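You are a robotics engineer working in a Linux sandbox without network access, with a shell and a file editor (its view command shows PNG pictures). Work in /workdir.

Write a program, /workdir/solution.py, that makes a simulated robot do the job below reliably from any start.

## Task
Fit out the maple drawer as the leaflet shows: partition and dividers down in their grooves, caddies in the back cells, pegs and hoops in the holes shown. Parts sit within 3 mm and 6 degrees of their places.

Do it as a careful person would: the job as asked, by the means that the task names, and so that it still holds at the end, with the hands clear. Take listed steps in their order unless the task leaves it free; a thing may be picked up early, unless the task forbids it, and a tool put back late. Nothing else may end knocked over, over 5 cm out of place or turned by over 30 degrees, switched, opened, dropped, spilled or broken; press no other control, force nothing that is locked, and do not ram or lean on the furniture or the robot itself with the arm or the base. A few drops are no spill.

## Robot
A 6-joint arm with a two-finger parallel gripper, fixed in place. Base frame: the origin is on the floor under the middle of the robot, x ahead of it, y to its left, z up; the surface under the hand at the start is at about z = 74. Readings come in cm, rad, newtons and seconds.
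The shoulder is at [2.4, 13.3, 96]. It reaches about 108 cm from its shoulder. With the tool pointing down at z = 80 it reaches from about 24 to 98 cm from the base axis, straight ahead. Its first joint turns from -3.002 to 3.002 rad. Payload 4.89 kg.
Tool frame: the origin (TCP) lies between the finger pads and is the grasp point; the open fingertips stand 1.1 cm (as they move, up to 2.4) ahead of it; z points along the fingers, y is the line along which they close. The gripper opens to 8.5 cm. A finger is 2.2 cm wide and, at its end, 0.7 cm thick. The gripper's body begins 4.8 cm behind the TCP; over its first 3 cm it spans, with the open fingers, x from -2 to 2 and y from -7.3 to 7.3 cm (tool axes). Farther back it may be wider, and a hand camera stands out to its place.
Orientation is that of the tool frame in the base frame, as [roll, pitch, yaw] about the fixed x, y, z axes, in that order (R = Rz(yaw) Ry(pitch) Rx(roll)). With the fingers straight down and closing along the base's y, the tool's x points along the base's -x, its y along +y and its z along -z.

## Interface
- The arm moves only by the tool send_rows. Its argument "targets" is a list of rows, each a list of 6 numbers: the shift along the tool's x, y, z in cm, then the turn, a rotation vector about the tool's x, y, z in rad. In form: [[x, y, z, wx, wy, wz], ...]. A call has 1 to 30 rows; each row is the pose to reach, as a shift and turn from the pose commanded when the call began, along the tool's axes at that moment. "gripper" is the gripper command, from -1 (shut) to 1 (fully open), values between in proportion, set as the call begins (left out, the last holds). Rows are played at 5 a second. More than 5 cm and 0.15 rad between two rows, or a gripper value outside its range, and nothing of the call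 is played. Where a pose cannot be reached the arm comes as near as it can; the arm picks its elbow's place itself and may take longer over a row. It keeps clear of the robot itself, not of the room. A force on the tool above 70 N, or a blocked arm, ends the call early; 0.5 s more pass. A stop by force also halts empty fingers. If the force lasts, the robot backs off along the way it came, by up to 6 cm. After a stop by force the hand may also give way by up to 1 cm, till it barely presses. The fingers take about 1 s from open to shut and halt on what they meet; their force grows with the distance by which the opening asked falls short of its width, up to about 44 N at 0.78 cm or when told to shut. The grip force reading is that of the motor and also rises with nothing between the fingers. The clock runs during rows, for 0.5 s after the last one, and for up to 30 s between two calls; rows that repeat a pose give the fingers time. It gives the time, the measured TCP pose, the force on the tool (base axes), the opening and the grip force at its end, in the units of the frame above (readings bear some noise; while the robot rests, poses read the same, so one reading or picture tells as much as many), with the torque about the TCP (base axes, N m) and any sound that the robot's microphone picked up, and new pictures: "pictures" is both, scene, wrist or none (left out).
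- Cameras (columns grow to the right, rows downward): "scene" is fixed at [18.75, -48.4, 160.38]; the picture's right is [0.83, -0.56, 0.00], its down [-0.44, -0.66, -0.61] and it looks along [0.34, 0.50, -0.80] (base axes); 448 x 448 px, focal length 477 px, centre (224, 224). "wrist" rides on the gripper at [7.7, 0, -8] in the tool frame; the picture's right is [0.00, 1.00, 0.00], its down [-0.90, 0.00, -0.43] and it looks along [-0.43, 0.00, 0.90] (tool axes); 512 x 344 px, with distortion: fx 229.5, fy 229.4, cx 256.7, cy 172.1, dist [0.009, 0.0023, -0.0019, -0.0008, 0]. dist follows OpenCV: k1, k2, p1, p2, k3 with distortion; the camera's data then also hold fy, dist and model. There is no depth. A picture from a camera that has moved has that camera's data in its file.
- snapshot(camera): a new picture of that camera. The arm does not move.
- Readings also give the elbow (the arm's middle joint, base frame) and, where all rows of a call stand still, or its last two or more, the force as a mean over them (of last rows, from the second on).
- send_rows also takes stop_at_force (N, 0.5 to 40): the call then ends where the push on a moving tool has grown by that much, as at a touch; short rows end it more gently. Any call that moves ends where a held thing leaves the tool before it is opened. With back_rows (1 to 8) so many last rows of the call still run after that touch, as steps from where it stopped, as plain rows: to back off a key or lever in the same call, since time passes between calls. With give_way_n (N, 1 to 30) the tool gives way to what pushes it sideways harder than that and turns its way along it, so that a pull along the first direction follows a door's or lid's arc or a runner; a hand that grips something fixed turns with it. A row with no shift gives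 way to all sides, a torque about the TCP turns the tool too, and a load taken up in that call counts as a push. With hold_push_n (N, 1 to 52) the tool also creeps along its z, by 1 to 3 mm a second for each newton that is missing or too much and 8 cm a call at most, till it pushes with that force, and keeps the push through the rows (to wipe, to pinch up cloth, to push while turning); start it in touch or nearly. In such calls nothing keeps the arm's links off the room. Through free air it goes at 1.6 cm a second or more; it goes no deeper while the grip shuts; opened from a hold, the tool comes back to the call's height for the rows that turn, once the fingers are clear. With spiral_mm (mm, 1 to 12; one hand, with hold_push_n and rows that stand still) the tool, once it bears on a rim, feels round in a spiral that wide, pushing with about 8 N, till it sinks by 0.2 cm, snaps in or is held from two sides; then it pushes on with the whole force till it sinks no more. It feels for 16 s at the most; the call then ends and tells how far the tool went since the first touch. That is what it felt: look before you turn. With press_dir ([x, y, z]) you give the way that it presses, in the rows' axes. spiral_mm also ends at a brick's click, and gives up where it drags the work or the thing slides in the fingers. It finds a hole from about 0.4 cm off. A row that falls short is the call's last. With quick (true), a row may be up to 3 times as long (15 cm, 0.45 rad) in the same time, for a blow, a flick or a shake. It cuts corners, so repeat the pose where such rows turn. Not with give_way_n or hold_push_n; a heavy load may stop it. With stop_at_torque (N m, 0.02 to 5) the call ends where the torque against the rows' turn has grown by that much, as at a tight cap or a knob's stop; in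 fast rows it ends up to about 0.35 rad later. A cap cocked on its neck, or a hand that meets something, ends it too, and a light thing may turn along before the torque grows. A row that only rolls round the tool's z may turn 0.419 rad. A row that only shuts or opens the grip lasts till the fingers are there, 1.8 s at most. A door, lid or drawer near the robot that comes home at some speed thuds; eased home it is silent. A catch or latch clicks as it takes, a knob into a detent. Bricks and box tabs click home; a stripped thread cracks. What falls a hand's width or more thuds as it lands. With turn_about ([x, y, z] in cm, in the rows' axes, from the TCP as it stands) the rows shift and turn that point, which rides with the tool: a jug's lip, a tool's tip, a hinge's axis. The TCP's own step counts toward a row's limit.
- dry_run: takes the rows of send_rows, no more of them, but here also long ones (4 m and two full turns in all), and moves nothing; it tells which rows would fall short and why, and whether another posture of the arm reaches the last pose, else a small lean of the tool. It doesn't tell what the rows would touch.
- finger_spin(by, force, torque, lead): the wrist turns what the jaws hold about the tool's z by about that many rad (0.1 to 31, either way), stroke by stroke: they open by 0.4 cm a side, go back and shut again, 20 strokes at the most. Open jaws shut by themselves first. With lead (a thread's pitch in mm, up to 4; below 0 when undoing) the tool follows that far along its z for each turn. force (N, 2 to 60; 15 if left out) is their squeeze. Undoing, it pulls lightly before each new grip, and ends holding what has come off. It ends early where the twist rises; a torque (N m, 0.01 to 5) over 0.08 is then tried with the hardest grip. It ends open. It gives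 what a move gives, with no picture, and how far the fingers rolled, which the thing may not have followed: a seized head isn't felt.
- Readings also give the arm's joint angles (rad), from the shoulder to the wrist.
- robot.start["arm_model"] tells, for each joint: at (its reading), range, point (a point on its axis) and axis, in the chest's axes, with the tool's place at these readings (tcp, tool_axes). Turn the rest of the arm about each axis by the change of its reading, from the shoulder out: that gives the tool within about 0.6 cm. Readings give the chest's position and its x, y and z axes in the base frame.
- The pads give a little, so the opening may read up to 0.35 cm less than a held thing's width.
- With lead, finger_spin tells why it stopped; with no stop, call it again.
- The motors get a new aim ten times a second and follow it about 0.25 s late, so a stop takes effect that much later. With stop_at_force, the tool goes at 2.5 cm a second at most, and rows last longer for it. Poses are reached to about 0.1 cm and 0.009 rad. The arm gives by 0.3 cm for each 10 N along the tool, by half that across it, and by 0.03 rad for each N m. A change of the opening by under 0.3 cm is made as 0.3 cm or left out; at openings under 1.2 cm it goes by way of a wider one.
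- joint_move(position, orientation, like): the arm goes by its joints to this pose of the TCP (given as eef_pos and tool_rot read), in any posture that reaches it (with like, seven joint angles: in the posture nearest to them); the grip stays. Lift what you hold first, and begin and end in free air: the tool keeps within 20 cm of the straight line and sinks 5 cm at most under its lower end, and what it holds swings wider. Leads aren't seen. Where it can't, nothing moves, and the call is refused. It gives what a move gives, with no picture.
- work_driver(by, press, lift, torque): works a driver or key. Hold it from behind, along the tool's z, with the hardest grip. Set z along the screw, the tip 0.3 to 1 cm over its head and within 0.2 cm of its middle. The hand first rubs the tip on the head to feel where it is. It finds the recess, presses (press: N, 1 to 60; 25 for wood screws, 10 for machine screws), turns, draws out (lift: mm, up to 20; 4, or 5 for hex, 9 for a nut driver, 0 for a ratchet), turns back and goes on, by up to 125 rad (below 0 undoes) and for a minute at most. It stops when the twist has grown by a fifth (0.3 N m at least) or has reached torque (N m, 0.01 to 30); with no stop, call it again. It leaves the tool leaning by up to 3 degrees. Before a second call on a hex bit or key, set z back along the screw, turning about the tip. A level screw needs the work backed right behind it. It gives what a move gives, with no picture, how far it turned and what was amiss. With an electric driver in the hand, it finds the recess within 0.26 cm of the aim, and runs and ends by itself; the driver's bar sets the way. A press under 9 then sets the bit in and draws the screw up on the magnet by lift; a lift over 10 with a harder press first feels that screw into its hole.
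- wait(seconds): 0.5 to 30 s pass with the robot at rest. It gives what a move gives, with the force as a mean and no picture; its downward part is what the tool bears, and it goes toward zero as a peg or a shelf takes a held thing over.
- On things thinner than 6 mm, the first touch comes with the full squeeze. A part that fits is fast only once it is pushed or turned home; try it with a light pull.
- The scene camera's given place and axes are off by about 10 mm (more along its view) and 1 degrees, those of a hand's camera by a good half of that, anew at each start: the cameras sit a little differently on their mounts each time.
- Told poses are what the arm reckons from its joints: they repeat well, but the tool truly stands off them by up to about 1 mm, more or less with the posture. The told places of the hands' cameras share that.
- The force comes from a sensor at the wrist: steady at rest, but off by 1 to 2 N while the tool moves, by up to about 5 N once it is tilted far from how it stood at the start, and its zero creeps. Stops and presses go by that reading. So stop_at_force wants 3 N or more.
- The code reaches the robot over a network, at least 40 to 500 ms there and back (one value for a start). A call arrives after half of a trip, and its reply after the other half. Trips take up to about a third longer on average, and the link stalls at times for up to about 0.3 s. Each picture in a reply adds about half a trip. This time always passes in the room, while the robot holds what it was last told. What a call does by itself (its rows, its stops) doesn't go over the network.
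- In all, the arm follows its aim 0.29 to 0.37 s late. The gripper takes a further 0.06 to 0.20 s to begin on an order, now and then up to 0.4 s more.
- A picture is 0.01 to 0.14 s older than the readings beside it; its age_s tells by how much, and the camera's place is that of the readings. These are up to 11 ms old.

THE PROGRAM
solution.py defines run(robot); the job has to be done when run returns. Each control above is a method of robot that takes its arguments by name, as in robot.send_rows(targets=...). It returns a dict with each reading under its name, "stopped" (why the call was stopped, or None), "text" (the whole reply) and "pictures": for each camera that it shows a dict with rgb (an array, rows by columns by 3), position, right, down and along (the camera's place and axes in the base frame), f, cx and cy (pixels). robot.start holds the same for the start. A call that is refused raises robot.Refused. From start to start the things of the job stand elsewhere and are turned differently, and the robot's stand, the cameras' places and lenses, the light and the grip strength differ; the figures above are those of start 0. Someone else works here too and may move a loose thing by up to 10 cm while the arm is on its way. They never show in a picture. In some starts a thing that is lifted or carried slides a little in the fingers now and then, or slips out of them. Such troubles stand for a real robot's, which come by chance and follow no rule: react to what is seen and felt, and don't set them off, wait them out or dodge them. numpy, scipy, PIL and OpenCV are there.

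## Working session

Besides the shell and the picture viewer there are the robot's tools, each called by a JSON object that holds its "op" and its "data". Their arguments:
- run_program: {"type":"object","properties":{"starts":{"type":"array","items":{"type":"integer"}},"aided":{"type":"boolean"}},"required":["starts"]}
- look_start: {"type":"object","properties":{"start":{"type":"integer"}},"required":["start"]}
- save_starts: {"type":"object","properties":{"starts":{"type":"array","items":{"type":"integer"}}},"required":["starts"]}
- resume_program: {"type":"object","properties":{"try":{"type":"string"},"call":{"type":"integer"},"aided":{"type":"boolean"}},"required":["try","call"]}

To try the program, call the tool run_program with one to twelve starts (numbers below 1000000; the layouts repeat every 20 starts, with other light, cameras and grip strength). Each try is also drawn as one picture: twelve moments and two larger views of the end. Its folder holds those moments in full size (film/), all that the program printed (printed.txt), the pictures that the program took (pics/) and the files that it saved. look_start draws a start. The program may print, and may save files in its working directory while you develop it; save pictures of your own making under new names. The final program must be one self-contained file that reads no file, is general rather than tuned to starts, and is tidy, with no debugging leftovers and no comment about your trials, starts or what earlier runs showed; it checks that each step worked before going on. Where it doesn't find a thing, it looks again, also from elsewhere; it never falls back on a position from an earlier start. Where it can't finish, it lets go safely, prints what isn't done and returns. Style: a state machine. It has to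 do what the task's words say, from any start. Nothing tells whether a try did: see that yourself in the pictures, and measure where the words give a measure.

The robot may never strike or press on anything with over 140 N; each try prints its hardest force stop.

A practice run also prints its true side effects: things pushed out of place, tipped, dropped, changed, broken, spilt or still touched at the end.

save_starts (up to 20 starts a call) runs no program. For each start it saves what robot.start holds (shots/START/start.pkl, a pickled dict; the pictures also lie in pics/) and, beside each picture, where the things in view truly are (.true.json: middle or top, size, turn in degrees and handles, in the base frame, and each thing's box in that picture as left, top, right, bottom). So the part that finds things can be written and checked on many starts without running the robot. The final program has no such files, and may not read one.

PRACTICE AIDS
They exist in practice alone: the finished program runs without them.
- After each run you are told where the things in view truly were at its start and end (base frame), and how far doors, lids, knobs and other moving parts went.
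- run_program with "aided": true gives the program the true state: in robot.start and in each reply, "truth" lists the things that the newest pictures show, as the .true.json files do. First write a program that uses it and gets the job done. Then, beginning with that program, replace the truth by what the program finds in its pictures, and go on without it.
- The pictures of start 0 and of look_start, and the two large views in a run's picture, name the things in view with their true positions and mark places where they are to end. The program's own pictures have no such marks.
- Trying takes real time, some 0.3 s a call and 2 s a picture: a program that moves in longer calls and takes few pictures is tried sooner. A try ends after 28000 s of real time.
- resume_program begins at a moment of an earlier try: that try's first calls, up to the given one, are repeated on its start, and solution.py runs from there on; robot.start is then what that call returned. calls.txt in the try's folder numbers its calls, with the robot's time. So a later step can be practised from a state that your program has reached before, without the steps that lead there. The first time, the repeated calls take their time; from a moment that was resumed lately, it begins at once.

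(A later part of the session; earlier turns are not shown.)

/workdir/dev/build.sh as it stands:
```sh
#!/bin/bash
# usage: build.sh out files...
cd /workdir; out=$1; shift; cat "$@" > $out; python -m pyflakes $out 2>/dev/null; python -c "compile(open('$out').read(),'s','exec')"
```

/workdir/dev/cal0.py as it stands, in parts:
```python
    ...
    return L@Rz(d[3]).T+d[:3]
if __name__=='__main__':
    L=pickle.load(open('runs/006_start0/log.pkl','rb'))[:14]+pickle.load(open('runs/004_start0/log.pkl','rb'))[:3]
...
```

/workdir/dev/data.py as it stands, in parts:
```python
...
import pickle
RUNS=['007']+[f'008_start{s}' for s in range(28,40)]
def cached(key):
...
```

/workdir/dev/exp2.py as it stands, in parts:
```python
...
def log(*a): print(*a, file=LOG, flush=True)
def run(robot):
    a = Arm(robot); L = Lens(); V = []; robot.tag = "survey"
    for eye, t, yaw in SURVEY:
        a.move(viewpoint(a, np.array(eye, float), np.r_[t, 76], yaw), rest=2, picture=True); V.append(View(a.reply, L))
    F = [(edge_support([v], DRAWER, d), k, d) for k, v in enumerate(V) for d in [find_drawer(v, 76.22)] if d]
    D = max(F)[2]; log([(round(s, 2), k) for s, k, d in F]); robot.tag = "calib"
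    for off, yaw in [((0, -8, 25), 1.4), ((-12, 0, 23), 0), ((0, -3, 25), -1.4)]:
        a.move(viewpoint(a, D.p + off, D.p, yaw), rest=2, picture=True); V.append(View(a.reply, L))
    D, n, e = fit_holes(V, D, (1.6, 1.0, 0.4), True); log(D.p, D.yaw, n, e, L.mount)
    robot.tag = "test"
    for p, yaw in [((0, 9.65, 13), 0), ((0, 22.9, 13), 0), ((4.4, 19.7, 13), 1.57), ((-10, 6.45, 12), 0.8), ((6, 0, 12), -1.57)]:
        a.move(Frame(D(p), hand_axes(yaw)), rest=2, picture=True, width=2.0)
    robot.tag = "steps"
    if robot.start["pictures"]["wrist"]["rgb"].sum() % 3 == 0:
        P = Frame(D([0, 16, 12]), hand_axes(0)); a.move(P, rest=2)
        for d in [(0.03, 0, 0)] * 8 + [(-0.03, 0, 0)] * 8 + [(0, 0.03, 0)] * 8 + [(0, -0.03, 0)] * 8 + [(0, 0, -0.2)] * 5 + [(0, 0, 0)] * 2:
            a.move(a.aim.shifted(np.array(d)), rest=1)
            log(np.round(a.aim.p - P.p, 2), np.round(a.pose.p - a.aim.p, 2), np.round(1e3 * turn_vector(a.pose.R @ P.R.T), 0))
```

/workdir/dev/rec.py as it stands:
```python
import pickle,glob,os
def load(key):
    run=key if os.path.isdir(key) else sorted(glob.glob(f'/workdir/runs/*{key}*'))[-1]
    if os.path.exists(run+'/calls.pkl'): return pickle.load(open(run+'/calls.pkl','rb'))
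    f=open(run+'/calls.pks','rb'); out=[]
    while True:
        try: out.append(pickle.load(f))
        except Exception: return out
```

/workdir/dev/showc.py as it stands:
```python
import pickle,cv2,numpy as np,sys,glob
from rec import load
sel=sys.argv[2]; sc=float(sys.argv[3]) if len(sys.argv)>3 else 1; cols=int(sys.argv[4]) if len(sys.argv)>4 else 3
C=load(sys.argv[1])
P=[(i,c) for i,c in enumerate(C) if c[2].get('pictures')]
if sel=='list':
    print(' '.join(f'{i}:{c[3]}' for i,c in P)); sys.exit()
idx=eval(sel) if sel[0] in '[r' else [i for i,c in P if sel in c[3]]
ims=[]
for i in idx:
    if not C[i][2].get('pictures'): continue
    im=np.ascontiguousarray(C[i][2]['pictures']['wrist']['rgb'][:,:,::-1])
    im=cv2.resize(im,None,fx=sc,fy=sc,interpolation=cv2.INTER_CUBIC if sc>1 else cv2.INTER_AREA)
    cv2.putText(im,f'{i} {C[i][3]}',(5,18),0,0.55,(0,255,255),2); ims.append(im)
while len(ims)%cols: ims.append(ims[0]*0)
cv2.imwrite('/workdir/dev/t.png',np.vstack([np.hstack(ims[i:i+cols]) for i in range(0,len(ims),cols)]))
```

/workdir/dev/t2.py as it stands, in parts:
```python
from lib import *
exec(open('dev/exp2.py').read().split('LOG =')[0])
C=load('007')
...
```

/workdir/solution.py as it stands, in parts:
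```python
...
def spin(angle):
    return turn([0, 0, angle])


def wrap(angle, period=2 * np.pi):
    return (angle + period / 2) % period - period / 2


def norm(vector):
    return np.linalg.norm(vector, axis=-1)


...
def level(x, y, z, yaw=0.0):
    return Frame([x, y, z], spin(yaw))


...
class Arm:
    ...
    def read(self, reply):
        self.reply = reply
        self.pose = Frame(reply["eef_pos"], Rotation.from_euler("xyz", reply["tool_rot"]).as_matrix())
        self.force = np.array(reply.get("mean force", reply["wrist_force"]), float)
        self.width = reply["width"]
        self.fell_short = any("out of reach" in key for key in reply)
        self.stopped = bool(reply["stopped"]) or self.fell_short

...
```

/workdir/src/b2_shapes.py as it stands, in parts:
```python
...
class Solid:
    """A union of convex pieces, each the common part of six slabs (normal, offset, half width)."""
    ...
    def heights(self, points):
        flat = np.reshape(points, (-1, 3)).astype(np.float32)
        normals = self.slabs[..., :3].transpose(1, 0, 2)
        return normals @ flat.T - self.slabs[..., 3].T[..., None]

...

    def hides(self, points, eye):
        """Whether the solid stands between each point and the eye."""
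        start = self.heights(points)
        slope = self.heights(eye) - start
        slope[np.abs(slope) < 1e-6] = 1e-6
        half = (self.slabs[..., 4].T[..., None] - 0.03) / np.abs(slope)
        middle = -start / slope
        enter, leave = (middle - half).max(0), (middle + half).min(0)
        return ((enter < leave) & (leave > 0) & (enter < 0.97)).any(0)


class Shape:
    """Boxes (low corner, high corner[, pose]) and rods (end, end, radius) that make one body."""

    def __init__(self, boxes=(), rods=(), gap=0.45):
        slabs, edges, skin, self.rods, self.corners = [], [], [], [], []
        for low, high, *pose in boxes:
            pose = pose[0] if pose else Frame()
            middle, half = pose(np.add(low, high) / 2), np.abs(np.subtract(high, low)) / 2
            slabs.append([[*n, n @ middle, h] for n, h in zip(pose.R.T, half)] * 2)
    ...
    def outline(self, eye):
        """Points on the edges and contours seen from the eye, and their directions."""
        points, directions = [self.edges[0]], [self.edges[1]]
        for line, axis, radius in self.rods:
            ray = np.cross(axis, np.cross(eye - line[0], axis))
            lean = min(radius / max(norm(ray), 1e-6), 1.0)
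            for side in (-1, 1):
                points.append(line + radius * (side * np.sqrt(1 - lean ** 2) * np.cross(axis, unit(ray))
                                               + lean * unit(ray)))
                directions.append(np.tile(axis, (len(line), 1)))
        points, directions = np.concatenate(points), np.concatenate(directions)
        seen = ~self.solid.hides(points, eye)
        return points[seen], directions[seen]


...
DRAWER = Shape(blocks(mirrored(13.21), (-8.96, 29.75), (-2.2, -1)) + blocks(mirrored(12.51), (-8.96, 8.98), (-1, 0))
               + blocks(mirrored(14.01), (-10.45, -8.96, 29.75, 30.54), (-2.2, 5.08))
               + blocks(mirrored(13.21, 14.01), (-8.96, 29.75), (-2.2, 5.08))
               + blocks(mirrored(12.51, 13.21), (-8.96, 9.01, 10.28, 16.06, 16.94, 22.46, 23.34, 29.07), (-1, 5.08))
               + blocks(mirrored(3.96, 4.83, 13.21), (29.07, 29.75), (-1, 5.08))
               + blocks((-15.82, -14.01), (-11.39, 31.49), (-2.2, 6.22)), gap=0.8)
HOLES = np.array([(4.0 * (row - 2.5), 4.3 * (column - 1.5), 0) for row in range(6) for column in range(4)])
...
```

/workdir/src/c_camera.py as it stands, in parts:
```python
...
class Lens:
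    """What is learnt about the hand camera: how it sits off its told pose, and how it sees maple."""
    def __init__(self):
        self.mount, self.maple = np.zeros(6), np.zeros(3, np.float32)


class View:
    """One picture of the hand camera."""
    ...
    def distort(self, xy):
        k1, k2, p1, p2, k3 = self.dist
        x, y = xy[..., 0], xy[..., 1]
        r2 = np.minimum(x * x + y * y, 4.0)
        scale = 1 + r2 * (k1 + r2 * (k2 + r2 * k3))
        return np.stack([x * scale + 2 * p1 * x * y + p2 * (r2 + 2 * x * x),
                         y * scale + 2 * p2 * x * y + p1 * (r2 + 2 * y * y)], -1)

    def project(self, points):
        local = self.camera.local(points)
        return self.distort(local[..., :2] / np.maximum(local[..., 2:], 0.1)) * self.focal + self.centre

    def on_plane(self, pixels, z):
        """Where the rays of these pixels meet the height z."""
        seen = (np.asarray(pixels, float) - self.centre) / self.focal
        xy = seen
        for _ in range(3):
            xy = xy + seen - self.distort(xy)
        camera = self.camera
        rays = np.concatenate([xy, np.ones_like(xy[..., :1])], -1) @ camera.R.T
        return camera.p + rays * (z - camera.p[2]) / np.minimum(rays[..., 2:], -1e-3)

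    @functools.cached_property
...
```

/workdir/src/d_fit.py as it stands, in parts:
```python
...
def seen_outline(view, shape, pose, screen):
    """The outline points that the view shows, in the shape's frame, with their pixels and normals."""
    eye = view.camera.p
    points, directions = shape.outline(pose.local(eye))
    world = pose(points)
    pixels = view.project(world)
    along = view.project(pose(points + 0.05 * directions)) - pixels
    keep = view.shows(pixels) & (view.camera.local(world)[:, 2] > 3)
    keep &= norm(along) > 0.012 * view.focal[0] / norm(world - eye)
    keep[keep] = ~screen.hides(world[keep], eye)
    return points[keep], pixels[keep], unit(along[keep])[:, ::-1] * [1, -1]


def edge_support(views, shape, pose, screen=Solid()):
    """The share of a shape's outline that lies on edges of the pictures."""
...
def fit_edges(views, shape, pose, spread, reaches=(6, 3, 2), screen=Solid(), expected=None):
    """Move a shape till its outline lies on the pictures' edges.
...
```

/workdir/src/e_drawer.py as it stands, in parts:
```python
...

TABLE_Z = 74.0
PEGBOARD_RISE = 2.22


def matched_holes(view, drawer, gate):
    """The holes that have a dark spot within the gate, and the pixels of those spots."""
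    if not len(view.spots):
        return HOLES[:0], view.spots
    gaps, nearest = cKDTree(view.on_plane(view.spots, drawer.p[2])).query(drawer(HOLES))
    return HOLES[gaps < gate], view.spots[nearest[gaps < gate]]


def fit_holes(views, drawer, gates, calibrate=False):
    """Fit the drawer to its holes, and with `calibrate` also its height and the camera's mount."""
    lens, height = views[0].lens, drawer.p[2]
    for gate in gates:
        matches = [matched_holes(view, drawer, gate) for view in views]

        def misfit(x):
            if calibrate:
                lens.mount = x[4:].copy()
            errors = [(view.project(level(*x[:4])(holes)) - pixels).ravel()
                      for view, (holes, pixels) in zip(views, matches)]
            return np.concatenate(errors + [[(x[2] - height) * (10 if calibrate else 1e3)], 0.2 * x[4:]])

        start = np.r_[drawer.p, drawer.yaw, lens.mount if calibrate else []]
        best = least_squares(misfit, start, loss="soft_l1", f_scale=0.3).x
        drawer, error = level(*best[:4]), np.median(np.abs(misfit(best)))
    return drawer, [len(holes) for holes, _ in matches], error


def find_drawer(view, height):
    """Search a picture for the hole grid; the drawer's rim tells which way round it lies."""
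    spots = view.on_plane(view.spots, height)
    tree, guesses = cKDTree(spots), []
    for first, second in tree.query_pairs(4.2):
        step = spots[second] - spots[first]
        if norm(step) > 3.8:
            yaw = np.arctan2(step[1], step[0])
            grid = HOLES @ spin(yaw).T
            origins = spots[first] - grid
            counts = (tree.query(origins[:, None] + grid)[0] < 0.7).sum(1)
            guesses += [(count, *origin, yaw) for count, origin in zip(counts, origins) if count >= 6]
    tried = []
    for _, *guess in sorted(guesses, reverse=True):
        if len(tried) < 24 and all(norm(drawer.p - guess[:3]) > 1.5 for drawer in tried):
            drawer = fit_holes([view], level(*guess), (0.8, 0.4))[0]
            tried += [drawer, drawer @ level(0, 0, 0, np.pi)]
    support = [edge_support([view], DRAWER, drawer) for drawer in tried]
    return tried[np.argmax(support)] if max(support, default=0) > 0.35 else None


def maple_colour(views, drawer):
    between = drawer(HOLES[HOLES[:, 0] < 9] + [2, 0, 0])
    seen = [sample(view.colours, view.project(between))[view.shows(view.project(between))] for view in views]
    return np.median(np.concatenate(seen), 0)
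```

```bash
cd /workdir; for s in 40 42 43 44 45 46 47 48 49; do tr '\n' ' ' < runs/009_start$s/log.txt | sed 's/np.float64//g; s/np.float32//g' | cut -c1-330; echo; done; cat runs/009_start41/log.txt | tail -40; python dev/showc.py 009_start44 "range(1,17)" 0.75 4
```

```text
[((0.88), 0), ((0.41), 1), ((0.95), 2), ((0.74), 7)] [53.4205966   4.93329769 76.21775213] -0.002068806826762161 [24, 18, 18, 0, 0, 0, 0, 19, 24, 24, 23] 0.09504513576723639 [ 0.43203001  0.47167181  0.42006603  0.00601974 -0.00603157 -0.00299688] 

[((0.43), 0), ((0.51), 1), ((0.39), 7)] [62.30561452 -0.4922712  76.24620103] 0.003819112574302023 [24, 19, 24, 0, 2, 5, 0, 24, 24, 24, 24] 0.12308400645574125 [-2.48730003e-01  6.30486010e-02  8.58534867e-01 -4.74231756e-03   2.05480218e-03  1.40583813e-04] 

[((0.44), 0), ((0.45), 1)] [56.67436504 -0.75986432 76.24594589] 0.006388583032799523 [24, 22, 24, 0, 0, 0, 0, 21, 24, 24, 23] 0.06864680684915925 [ 3.98916315e-01  4.48136218e-01 -6.48421019e-01  3.03942757e-03   4.35556918e-04  1.70137726e-03] 

[((0.49), 0), ((0.74), 7)] [73.45918472 -5.00165486 76.13362252] 0.0011856029572738316 [21, 4, 24, 0, 16, 20, 0, 23, 24, 24, 24] 0.07441754968499481 [ 0.14442855 -0.03569295 -0.7661187   0.00118534  0.00450273  0.00210308] 

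[((0.56), 0), ((0.72), 1), ((0.87), 2), ((0.71), 5)] [67.09529256 10.24291548 76.25784176] -0.034111171776951624 [24, 18, 12, 0, 1, 12, 0, 24, 24, 24, 24] 0.1042725119368697 [-0.32714938  0.39531182 -0.4011108  -0.00685865 -0.00913093  0.00231676] 

[((0.36), 0), ((0.56), 1), ((0.39), 5)] [61.27962971 -0.59596923 76.2632506 ] -0.008607465802885099 [24, 21, 24, 0, 2, 6, 0, 24, 24, 24, 24] 0.06032225547360781 [-0.02717427  0.08513264 -0.94687229  0.0039589  -0.00530091 -0.00323798] 

[((0.78), 0), ((0.66), 1), ((0.86), 5), ((0.41), 7)] [63.51892375 -0.1002896  76.23136099] -0.0002753781305191636 [24, 19, 24, 0, 4, 8, 0, 24, 24, 24, 24] 0.09412848869706665 [-0.47064244 -0.42715531 -0.69223331  0.01082526 -0.00245605 -0.00869403] 

[((0.87), 0), ((0.52), 1), ((0.88), 5), ((0.75), 7)] [70.31575476 15.21109347 76.18496407] -3.130850433258221 [24, 17, 6, 0, 2, 13, 0, 18, 24, 24, 24] 0.10708481258291158 [ 0.35660941 -0.16322437  0.34640445 -0.00610394 -0.00747857 -0.00073977] 

[((0.8), 0), ((0.4), 1), ((0.36), 2), ((0.83), 5), ((0.83), 7)] [62.38292059 -0.45749    76.280916  ] -0.008741945050333816 [24, 18, 24, 0, 2, 8, 0, 24, 24, 24, 24] 0.0828907148222342 [-0.30560546  0.21169025  0.50945658  0.00281861 -0.006642    0.0068873 ] 

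[53.49821911  4.89326197 76.30420095] 0.0010398895266648717 [24, 18, 18, 0, 0, 0, 0, 20, 24, 24, 24] 0.07572776026654537 [ 0.12059023  0.20091714  0.18041073  0.00862211 -0.0018332  -0.00385657]
[0.03 0.   0.  ] [-0.02 -0.05 -0.  ] [-2.  5. -1.]
[0.06 0.   0.  ] [-0.05 -0.05 -0.  ] [-2.  5. -1.]
[0.09 0.   0.  ] [-0.    0.04 -0.  ] [-2.  5. -1.]
[0.12 0.   0.  ] [-0.04  0.04 -0.  ] [-2.  5. -1.]
[0.15 0.   0.  ] [-0.01 -0.05 -0.01] [-2.  5. -1.]
[0.18 0.   0.  ] [-0.04 -0.05 -0.01] [-2.  5. -1.]
[0.21 0.   0.  ] [ 0.02 -0.02 -0.01] [-2.  5. -1.]
[0.24 0.   0.  ] [-0.01 -0.02 -0.  ] [-2.  5. -1.]
[0.21 0.   0.  ] [ 0.01 -0.02 -0.01] [-2.  5. -1.]
[0.18 0.   0.  ] [ 0.05 -0.02 -0.01] [-2.  5. -1.]
[0.15 0.   0.  ] [-0.   -0.03  0.03] [-2.  5. -1.]
[0.12 0.   0.  ] [ 0.03 -0.03  0.03] [-2.  5. -1.]
[0.09 0.   0.  ] [-0.    0.03  0.03] [-2.  5. -1.]
[0.06 0.   0.  ] [0.03 0.02 0.03] [-2.  5. -1.]
[0.03 0.   0.  ] [-0.01 -0.03  0.02] [-2.  5. -1.]
[0. 0. 0.] [ 0.02 -0.03  0.02] [-2.  5. -1.]
[0.   0.03 0.  ] [ 0.02 -0.06  0.02] [-2.  5. -1.]
[0.   0.06 0.  ] [-0.01 -0.02  0.02] [-2.  5. -1.]
[0.   0.09 0.  ] [-0.01 -0.05  0.01] [-2.  5. -1.]
[0.   0.12 0.  ] [-0.01 -0.08  0.01] [-2.  5. -1.]
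[0.   0.15 0.  ] [ 0.02  0.01 -0.  ] [-2.  5. -1.]
[0.   0.18 0.  ] [ 0.02 -0.02 -0.  ] [-2.  5. -1.]
[0.   0.21 0.  ] [ 0.02 -0.05  0.01] [-2.  5. -1.]
[0.   0.24 0.  ] [ 0.02 -0.08 -0.  ] [-2.  5. -1.]
[0.   0.21 0.  ] [ 0.02 -0.05 -0.  ] [-2.  5. -1.]
[0.   0.18 0.  ] [ 0.02 -0.02 -0.  ] [-2.  5. -1.]
[0.   0.15 0.  ] [ 0.02  0.01 -0.  ] [-2.  5. -1.]
[0.   0.12 0.  ] [ 0.02  0.04 -0.  ] [-2.  5. -1.]
[0.   0.09 0.  ] [-0.   -0.01  0.02] [-2.  5. -1.]
[0.   0.06 0.  ] [-0.    0.02  0.02] [-2.  5. -1.]
[0.   0.03 0.  ] [-0.    0.05  0.02] [-2.  5. -1.]
[0. 0. 0.] [ 0.05 -0.01  0.01] [-2.  5. -1.]
[ 0.   0.  -0.2] [-0.02 -0.06  0.01] [-2.  5. -1.]
[ 0.   0.  -0.4] [-0.05 -0.05  0.01] [-2.  5. -1.]
[ 0.   0.  -0.6] [-0.06 -0.08  0.02] [-2.  5. -1.]
[ 0.   0.  -0.8] [ 0.05 -0.01  0.01] [-2.  5. -1.]
[ 0.  0. -1.] [ 0.05 -0.02  0.01] [-2.  5. -1.]
[ 0.  0. -1.] [ 0.05 -0.02  0.01] [-2.  5. -1.]
[ 0.  0. -1.] [ 0.05 -0.02  0.01] [-2.  5. -1.]
```

View /workdir/dev/t.png

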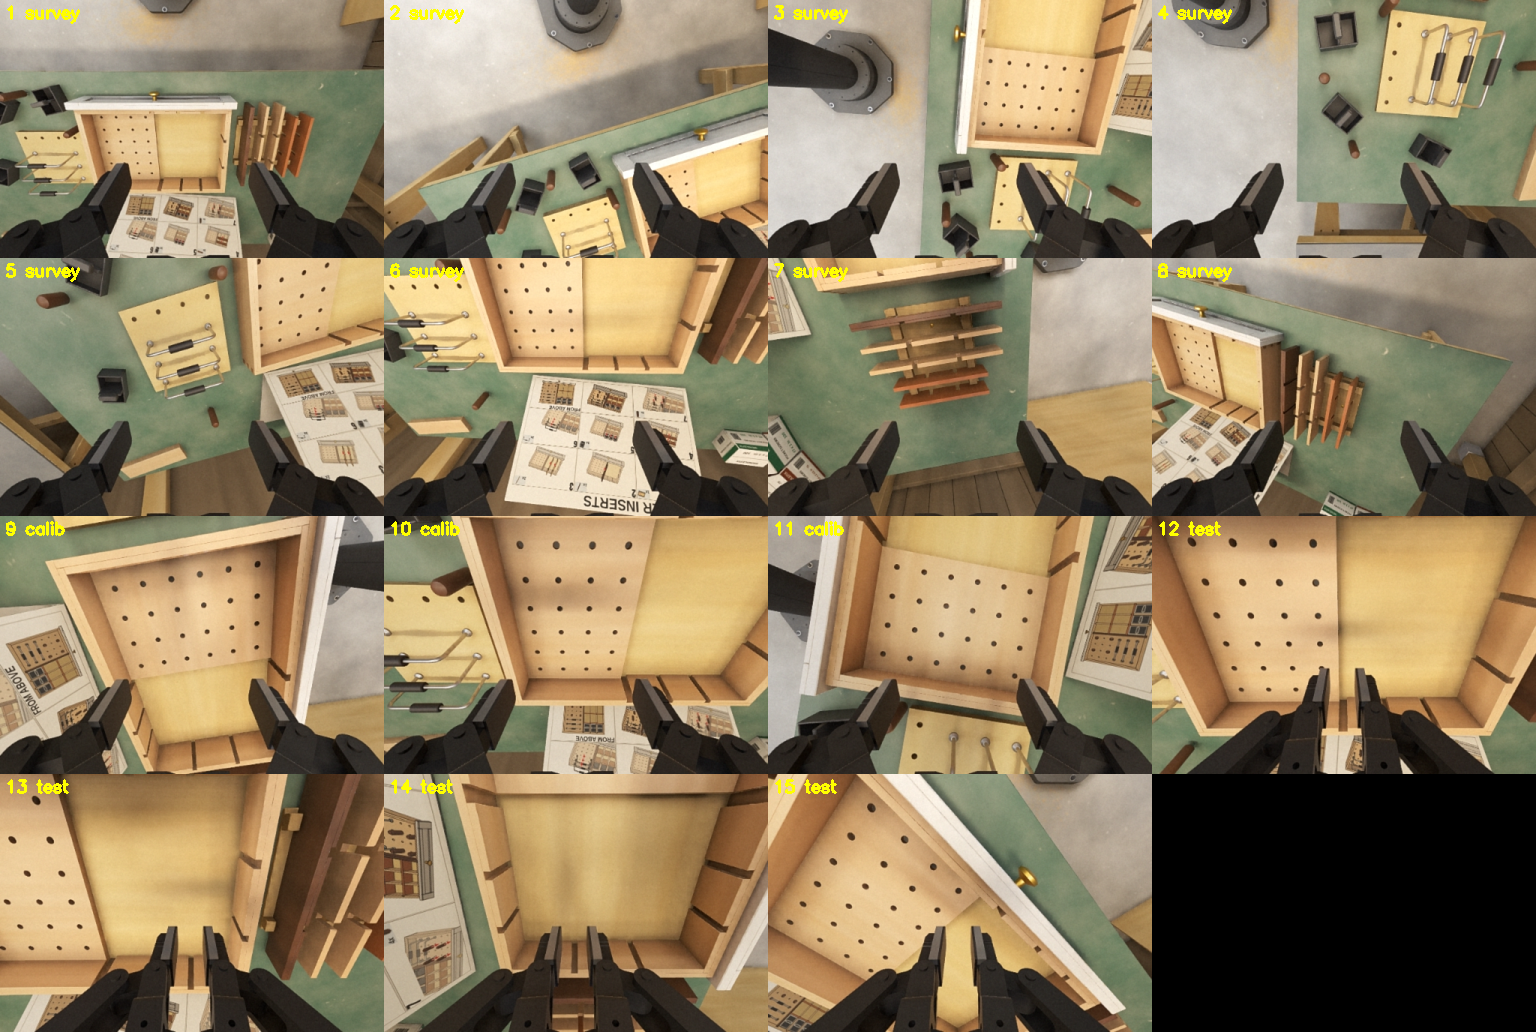

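```bash
cd /workdir; python - <<'E'
s=open('src/b2_shapes.py').read()
i=s.index("    def hides(self"); j=s.index("class Shape")
s=s[:i]+'''    def first_hit(self, eye, points):
        """How far along the line from the eye to each point the solid is met; 1 is at the point."""
        start, hits = self.heights(eye), []
        for batch in np.array_split(points, 1 + len(points) * len(self.slabs) // 40000):
            slope = self.heights(batch) - start
            slope[np.abs(slope) < 1e-6] = 1e-6
            middle, half = -start / slope, (self.slabs[..., 4].T[..., None] - 0.03) / np.abs(slope)
            enter, leave = (middle - half).max(0), (middle + half).min(0)
            hits.append(np.where((enter < leave) & (enter > 0.03), enter, 9.0).min(0, initial=9.0))
        return np.concatenate(hits)


'''+s[j:]
s=s.replace("seen = ~self.solid.hides(points, eye)","seen = self.solid.first_hit(eye, points) >= 1")
open('src/b2_shapes.py','w').write(s)
s=open('src/d_fit.py').read()
s=s.replace("keep[keep] = ~screen.hides(world[keep], eye)","keep[keep] = screen.first_hit(eye, world[keep]) >= 1")
open('src/d_fit.py','w').write(s)
s=open('src/c_camera.py').read()
s=s.replace('''    def on_plane(self, pixels, z):
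        """Where the rays of these pixels meet the height z."""
        seen = (np.asarray(pixels, float) - self.centre) / self.focal
        xy = seen
        for _ in range(3):
            xy = xy + seen - self.distort(xy)
        camera = self.camera
        rays = np.concatenate([xy, np.ones_like(xy[..., :1])], -1) @ camera.R.T
        return camera.p + rays * (z - camera.p[2]) / np.minimum(rays[..., 2:], -1e-3)
''','''    def rays(self, pixels):
        """The directions of these pixels, scaled to a depth of one."""
        xy = seen = (np.asarray(pixels, float) - self.centre) / self.focal
        for _ in range(3):
            xy = xy + seen - self.distort(xy)
        return np.concatenate([xy, np.ones_like(xy[..., :1])], -1) @ self.camera.R.T

    def on_plane(self, pixels, z):
        rays, eye = self.rays(pixels), self.camera.p
        return eye + rays * (z - eye[2]) / np.minimum(rays[..., 2:], -1e-3)
''')
open('src/c_camera.py','w').write(s)
s=open('src/e_drawer.py').read()
s=s.replace('''TABLE_Z = 74.0
PEGBOARD_RISE = 2.22
''','''TABLE_Z, PEGBOARD_Z = 74.0, 76.22
''')
i=s.index("def fit_holes"); j=s.index("def maple_colour")
s=s[:i]+'''def fit_holes(views, drawer, gates, calibrate=False):
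    """Fit the drawer to its holes, and with `calibrate` the camera's mount too."""
    lens = views[0].lens
    for gate in gates:
        matches = [matched_holes(view, drawer, gate) for view in views]

        def misfit(x):
            if calibrate:
                lens.mount = x[3:].copy()
            errors = [(view.project(level(x[0], x[1], PEGBOARD_Z, x[2])(holes)) - pixels).ravel()
                      for view, (holes, pixels) in zip(views, matches)]
            return np.concatenate(errors + [0.2 * (x - start)])

        start = np.r_[drawer.p[:2], drawer.yaw, lens.mount if calibrate else []]
        best = least_squares(misfit, start, loss="soft_l1", f_scale=0.3).x
        drawer, error = level(best[0], best[1], PEGBOARD_Z, best[2]), np.median(np.abs(misfit(best)))
    return drawer, [len(holes) for holes, _ in matches], error


def grid_guesses(view):
    """Ways to lay the hole grid over a picture's dark spots."""
    spots = view.on_plane(view.spots, PEGBOARD_Z)
    tree, guesses, distinct = cKDTree(spots), [], []
    for first, second in tree.query_pairs(4.2):
        step = spots[second] - spots[first]
        if norm(step) > 3.8:
            yaw = np.arctan2(step[1], step[0])
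            grid = HOLES @ spin(yaw).T
            origins = spots[first] - grid
            counts = (tree.query(origins[:, None] + grid)[0] < 0.7).sum(1)
            guesses += [(count, *origin, yaw) for count, origin in zip(counts, origins) if count >= 6]
    for _, *guess in sorted(guesses, reverse=True):
        if len(distinct) < 10 and all(norm(drawer.p - guess[:3]) > 1.5 for drawer in distinct):
            distinct.append(fit_holes([view], level(*guess), (0.8, 0.5))[0])
    return distinct


def best_drawer(views, guesses, screen=Solid()):
    """Among the guesses, each either way round, the one whose rim the pictures show; or None."""
    guesses = [guess @ level(0, 0, 0, yaw) for guess in guesses for yaw in (0, np.pi)]
    support = [edge_support(views, DRAWER, guess, screen) for guess in guesses]
    return guesses[np.argmax(support)] if max(support, default=0) > 0.45 else None


'''+s[j:]
s=s.replace("view.on_plane(view.spots, drawer.p[2])","view.on_plane(view.spots, PEGBOARD_Z)")
open('src/e_drawer.py','w').write(s)
s=open('dev/exp2.py').read()
s=s.replace('''    F = [(edge_support([v], DRAWER, d), k, d) for k, v in enumerate(V) for d in [find_drawer(v, 76.22)] if d]
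    D = max(F)[2]; log([(round(s, 2), k) for s, k, d in F]); robot.tag = "calib"''','''    D = max((d for v in V for d in grid_guesses(v)[:1]), key=lambda d: sum(len(matched_holes(v, d, 1.2)[0]) for v in V)); robot.tag = "calib"''')
s=s.replace("True); log(D.p","True); D = best_drawer(V, [D]); log(D.p")
s=s[:s.index('    robot.tag = "steps"')]
open('dev/exp2.py','w').write(s)
E
cat > dev/sv.py <<'E'
from lib import *
import pickle
def survey(s):
    C=load(f'start{s}'); L=Lens(); V=[View(c[2],L) for c in C if c[3] in('survey','calib') and c[2].get('pictures')]
    D=max((d for v in V for d in grid_guesses(v)[:1]), key=lambda d: sum(len(matched_holes(v, d, 1.2)[0]) for v in V))
    D,n,e=fit_holes(V,D,(1.6,1.0,.4),True); D=best_drawer(V,[D]); L.maple=maple_colour(V[-3:],D)
    T={}
    for c in C:
        for t in c[2].get('truth',[]): T[(t['name'],tuple(t['centre']))]=t
    return C,L,V,D,list(T.values())
if __name__=='__main__':
  for s in range(int(sys.argv[1]),int(sys.argv[2])):
    C,L,V,D,T=survey(s); out=[]
    for c,p in zip([c for c in C if c[3]=='test' and c[2].get('pictures')],[(0, 9.65, 0),(0, 22.9, 0),(4.4, 19.7, 0),(-10, 6.45,0),(6, 0,0)]):
        v=View(c[2],L); d,n,e=fit_holes([v],D,(.5,.3)); d2=fit_edges([v],DRAWER,D,[.5,.5,0,0,0,.03],(3,2))
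        f=lambda d:'%3d %3d %2d'%(*(100*(d(p)-D(p))[:2]),1e3*wrap(d.yaw-D.yaw))
        out.append(f'{f(d) if n[0]>3 else " "*10} /{f(d2)}')
    print(s,' | '.join(out), round(edge_support(V,DRAWER,D),2),round(edge_support(V,DRAWER,D@level(0,0,0,np.pi)),2))
E
python dev/sv.py 40 50;  dev/build.sh solution.py src/{a_base,b_arm,b2_shapes,c_camera,d_fit,e_drawer}.py dev/exp2.py dev/tail.py
```

```text
40   0   0  0 / -1  -1  0 |   0   0  0 / -1   0  0 |            / -5   0  0 |  -3  -1  0 / -1  -1  0 |   2   0  0 /  1  -1  0 0.87 0.26
41   1   0  0 /  1   0  0 |   5   0 -1 /  3   3  0 |            /  0   0  0 |  -1   1  0 / -1   4 -1 |   2   1  0 /  4   1  0 0.85 0.24
42   1   0 -1 /  3   1  1 |   2   4 -1 /  0   5  0 |            /  0   3  0 |   1   0  0 / -1   2  0 |   0   1  0 /  4   1  1 0.85 0.25
43   0   3  0 / -2   2  0 |   2   3 -2 /  0   1  0 |            /  0   1  0 |   0   1  0 /  0   4  0 |  -1   1  0 / -2   0  0 0.85 0.25
44   2   1  0 /  0   1  0 |   2   0  0 /  1   0  0 |            /  0   0  0 |   0   0  0 /  2   3  0 |   1   3  0 /  0   2  0 0.85 0.23
45   0   0  0 / -4   0  0 |   0   0  0 / -3   0  0 |            / -2  -1  0 |   0   0  0 /  0   2  0 |   0   1  0 /  0   0  0 0.86 0.26
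46  -1  -1  0 / -2   0  0 |   2  -2 -1 / -1   0  0 |            / -3   1  0 |  -1   2  0 / -3   5  0 |  -2   0  0 / -4  -1  0 0.85 0.21
47   5  -1  0 /  2  -1  0 |   3   1 -1 /  0  -3  0 |            / -1   2  0 |  -1   3  0 /  0   6  0 |   0  -3  0 / -2  -5  0 0.87 0.21
48  -3   0  0 / -5   2  1 |  -2  -3  1 / -3   2  0 |   3   8  1 /  0  -1  1 |   0  -7  1 /-11  -1  4 |   0   2  1 /  4   2  0 0.85 0.23
49   1  -1  0 /  0  -1  0 |   0   0  0 / -3  -3  0 |            / -6   1  0 |  -2   2  0 / -1   4  0 |   1  -7  0 /  0  -8  0 0.88 0.24
```

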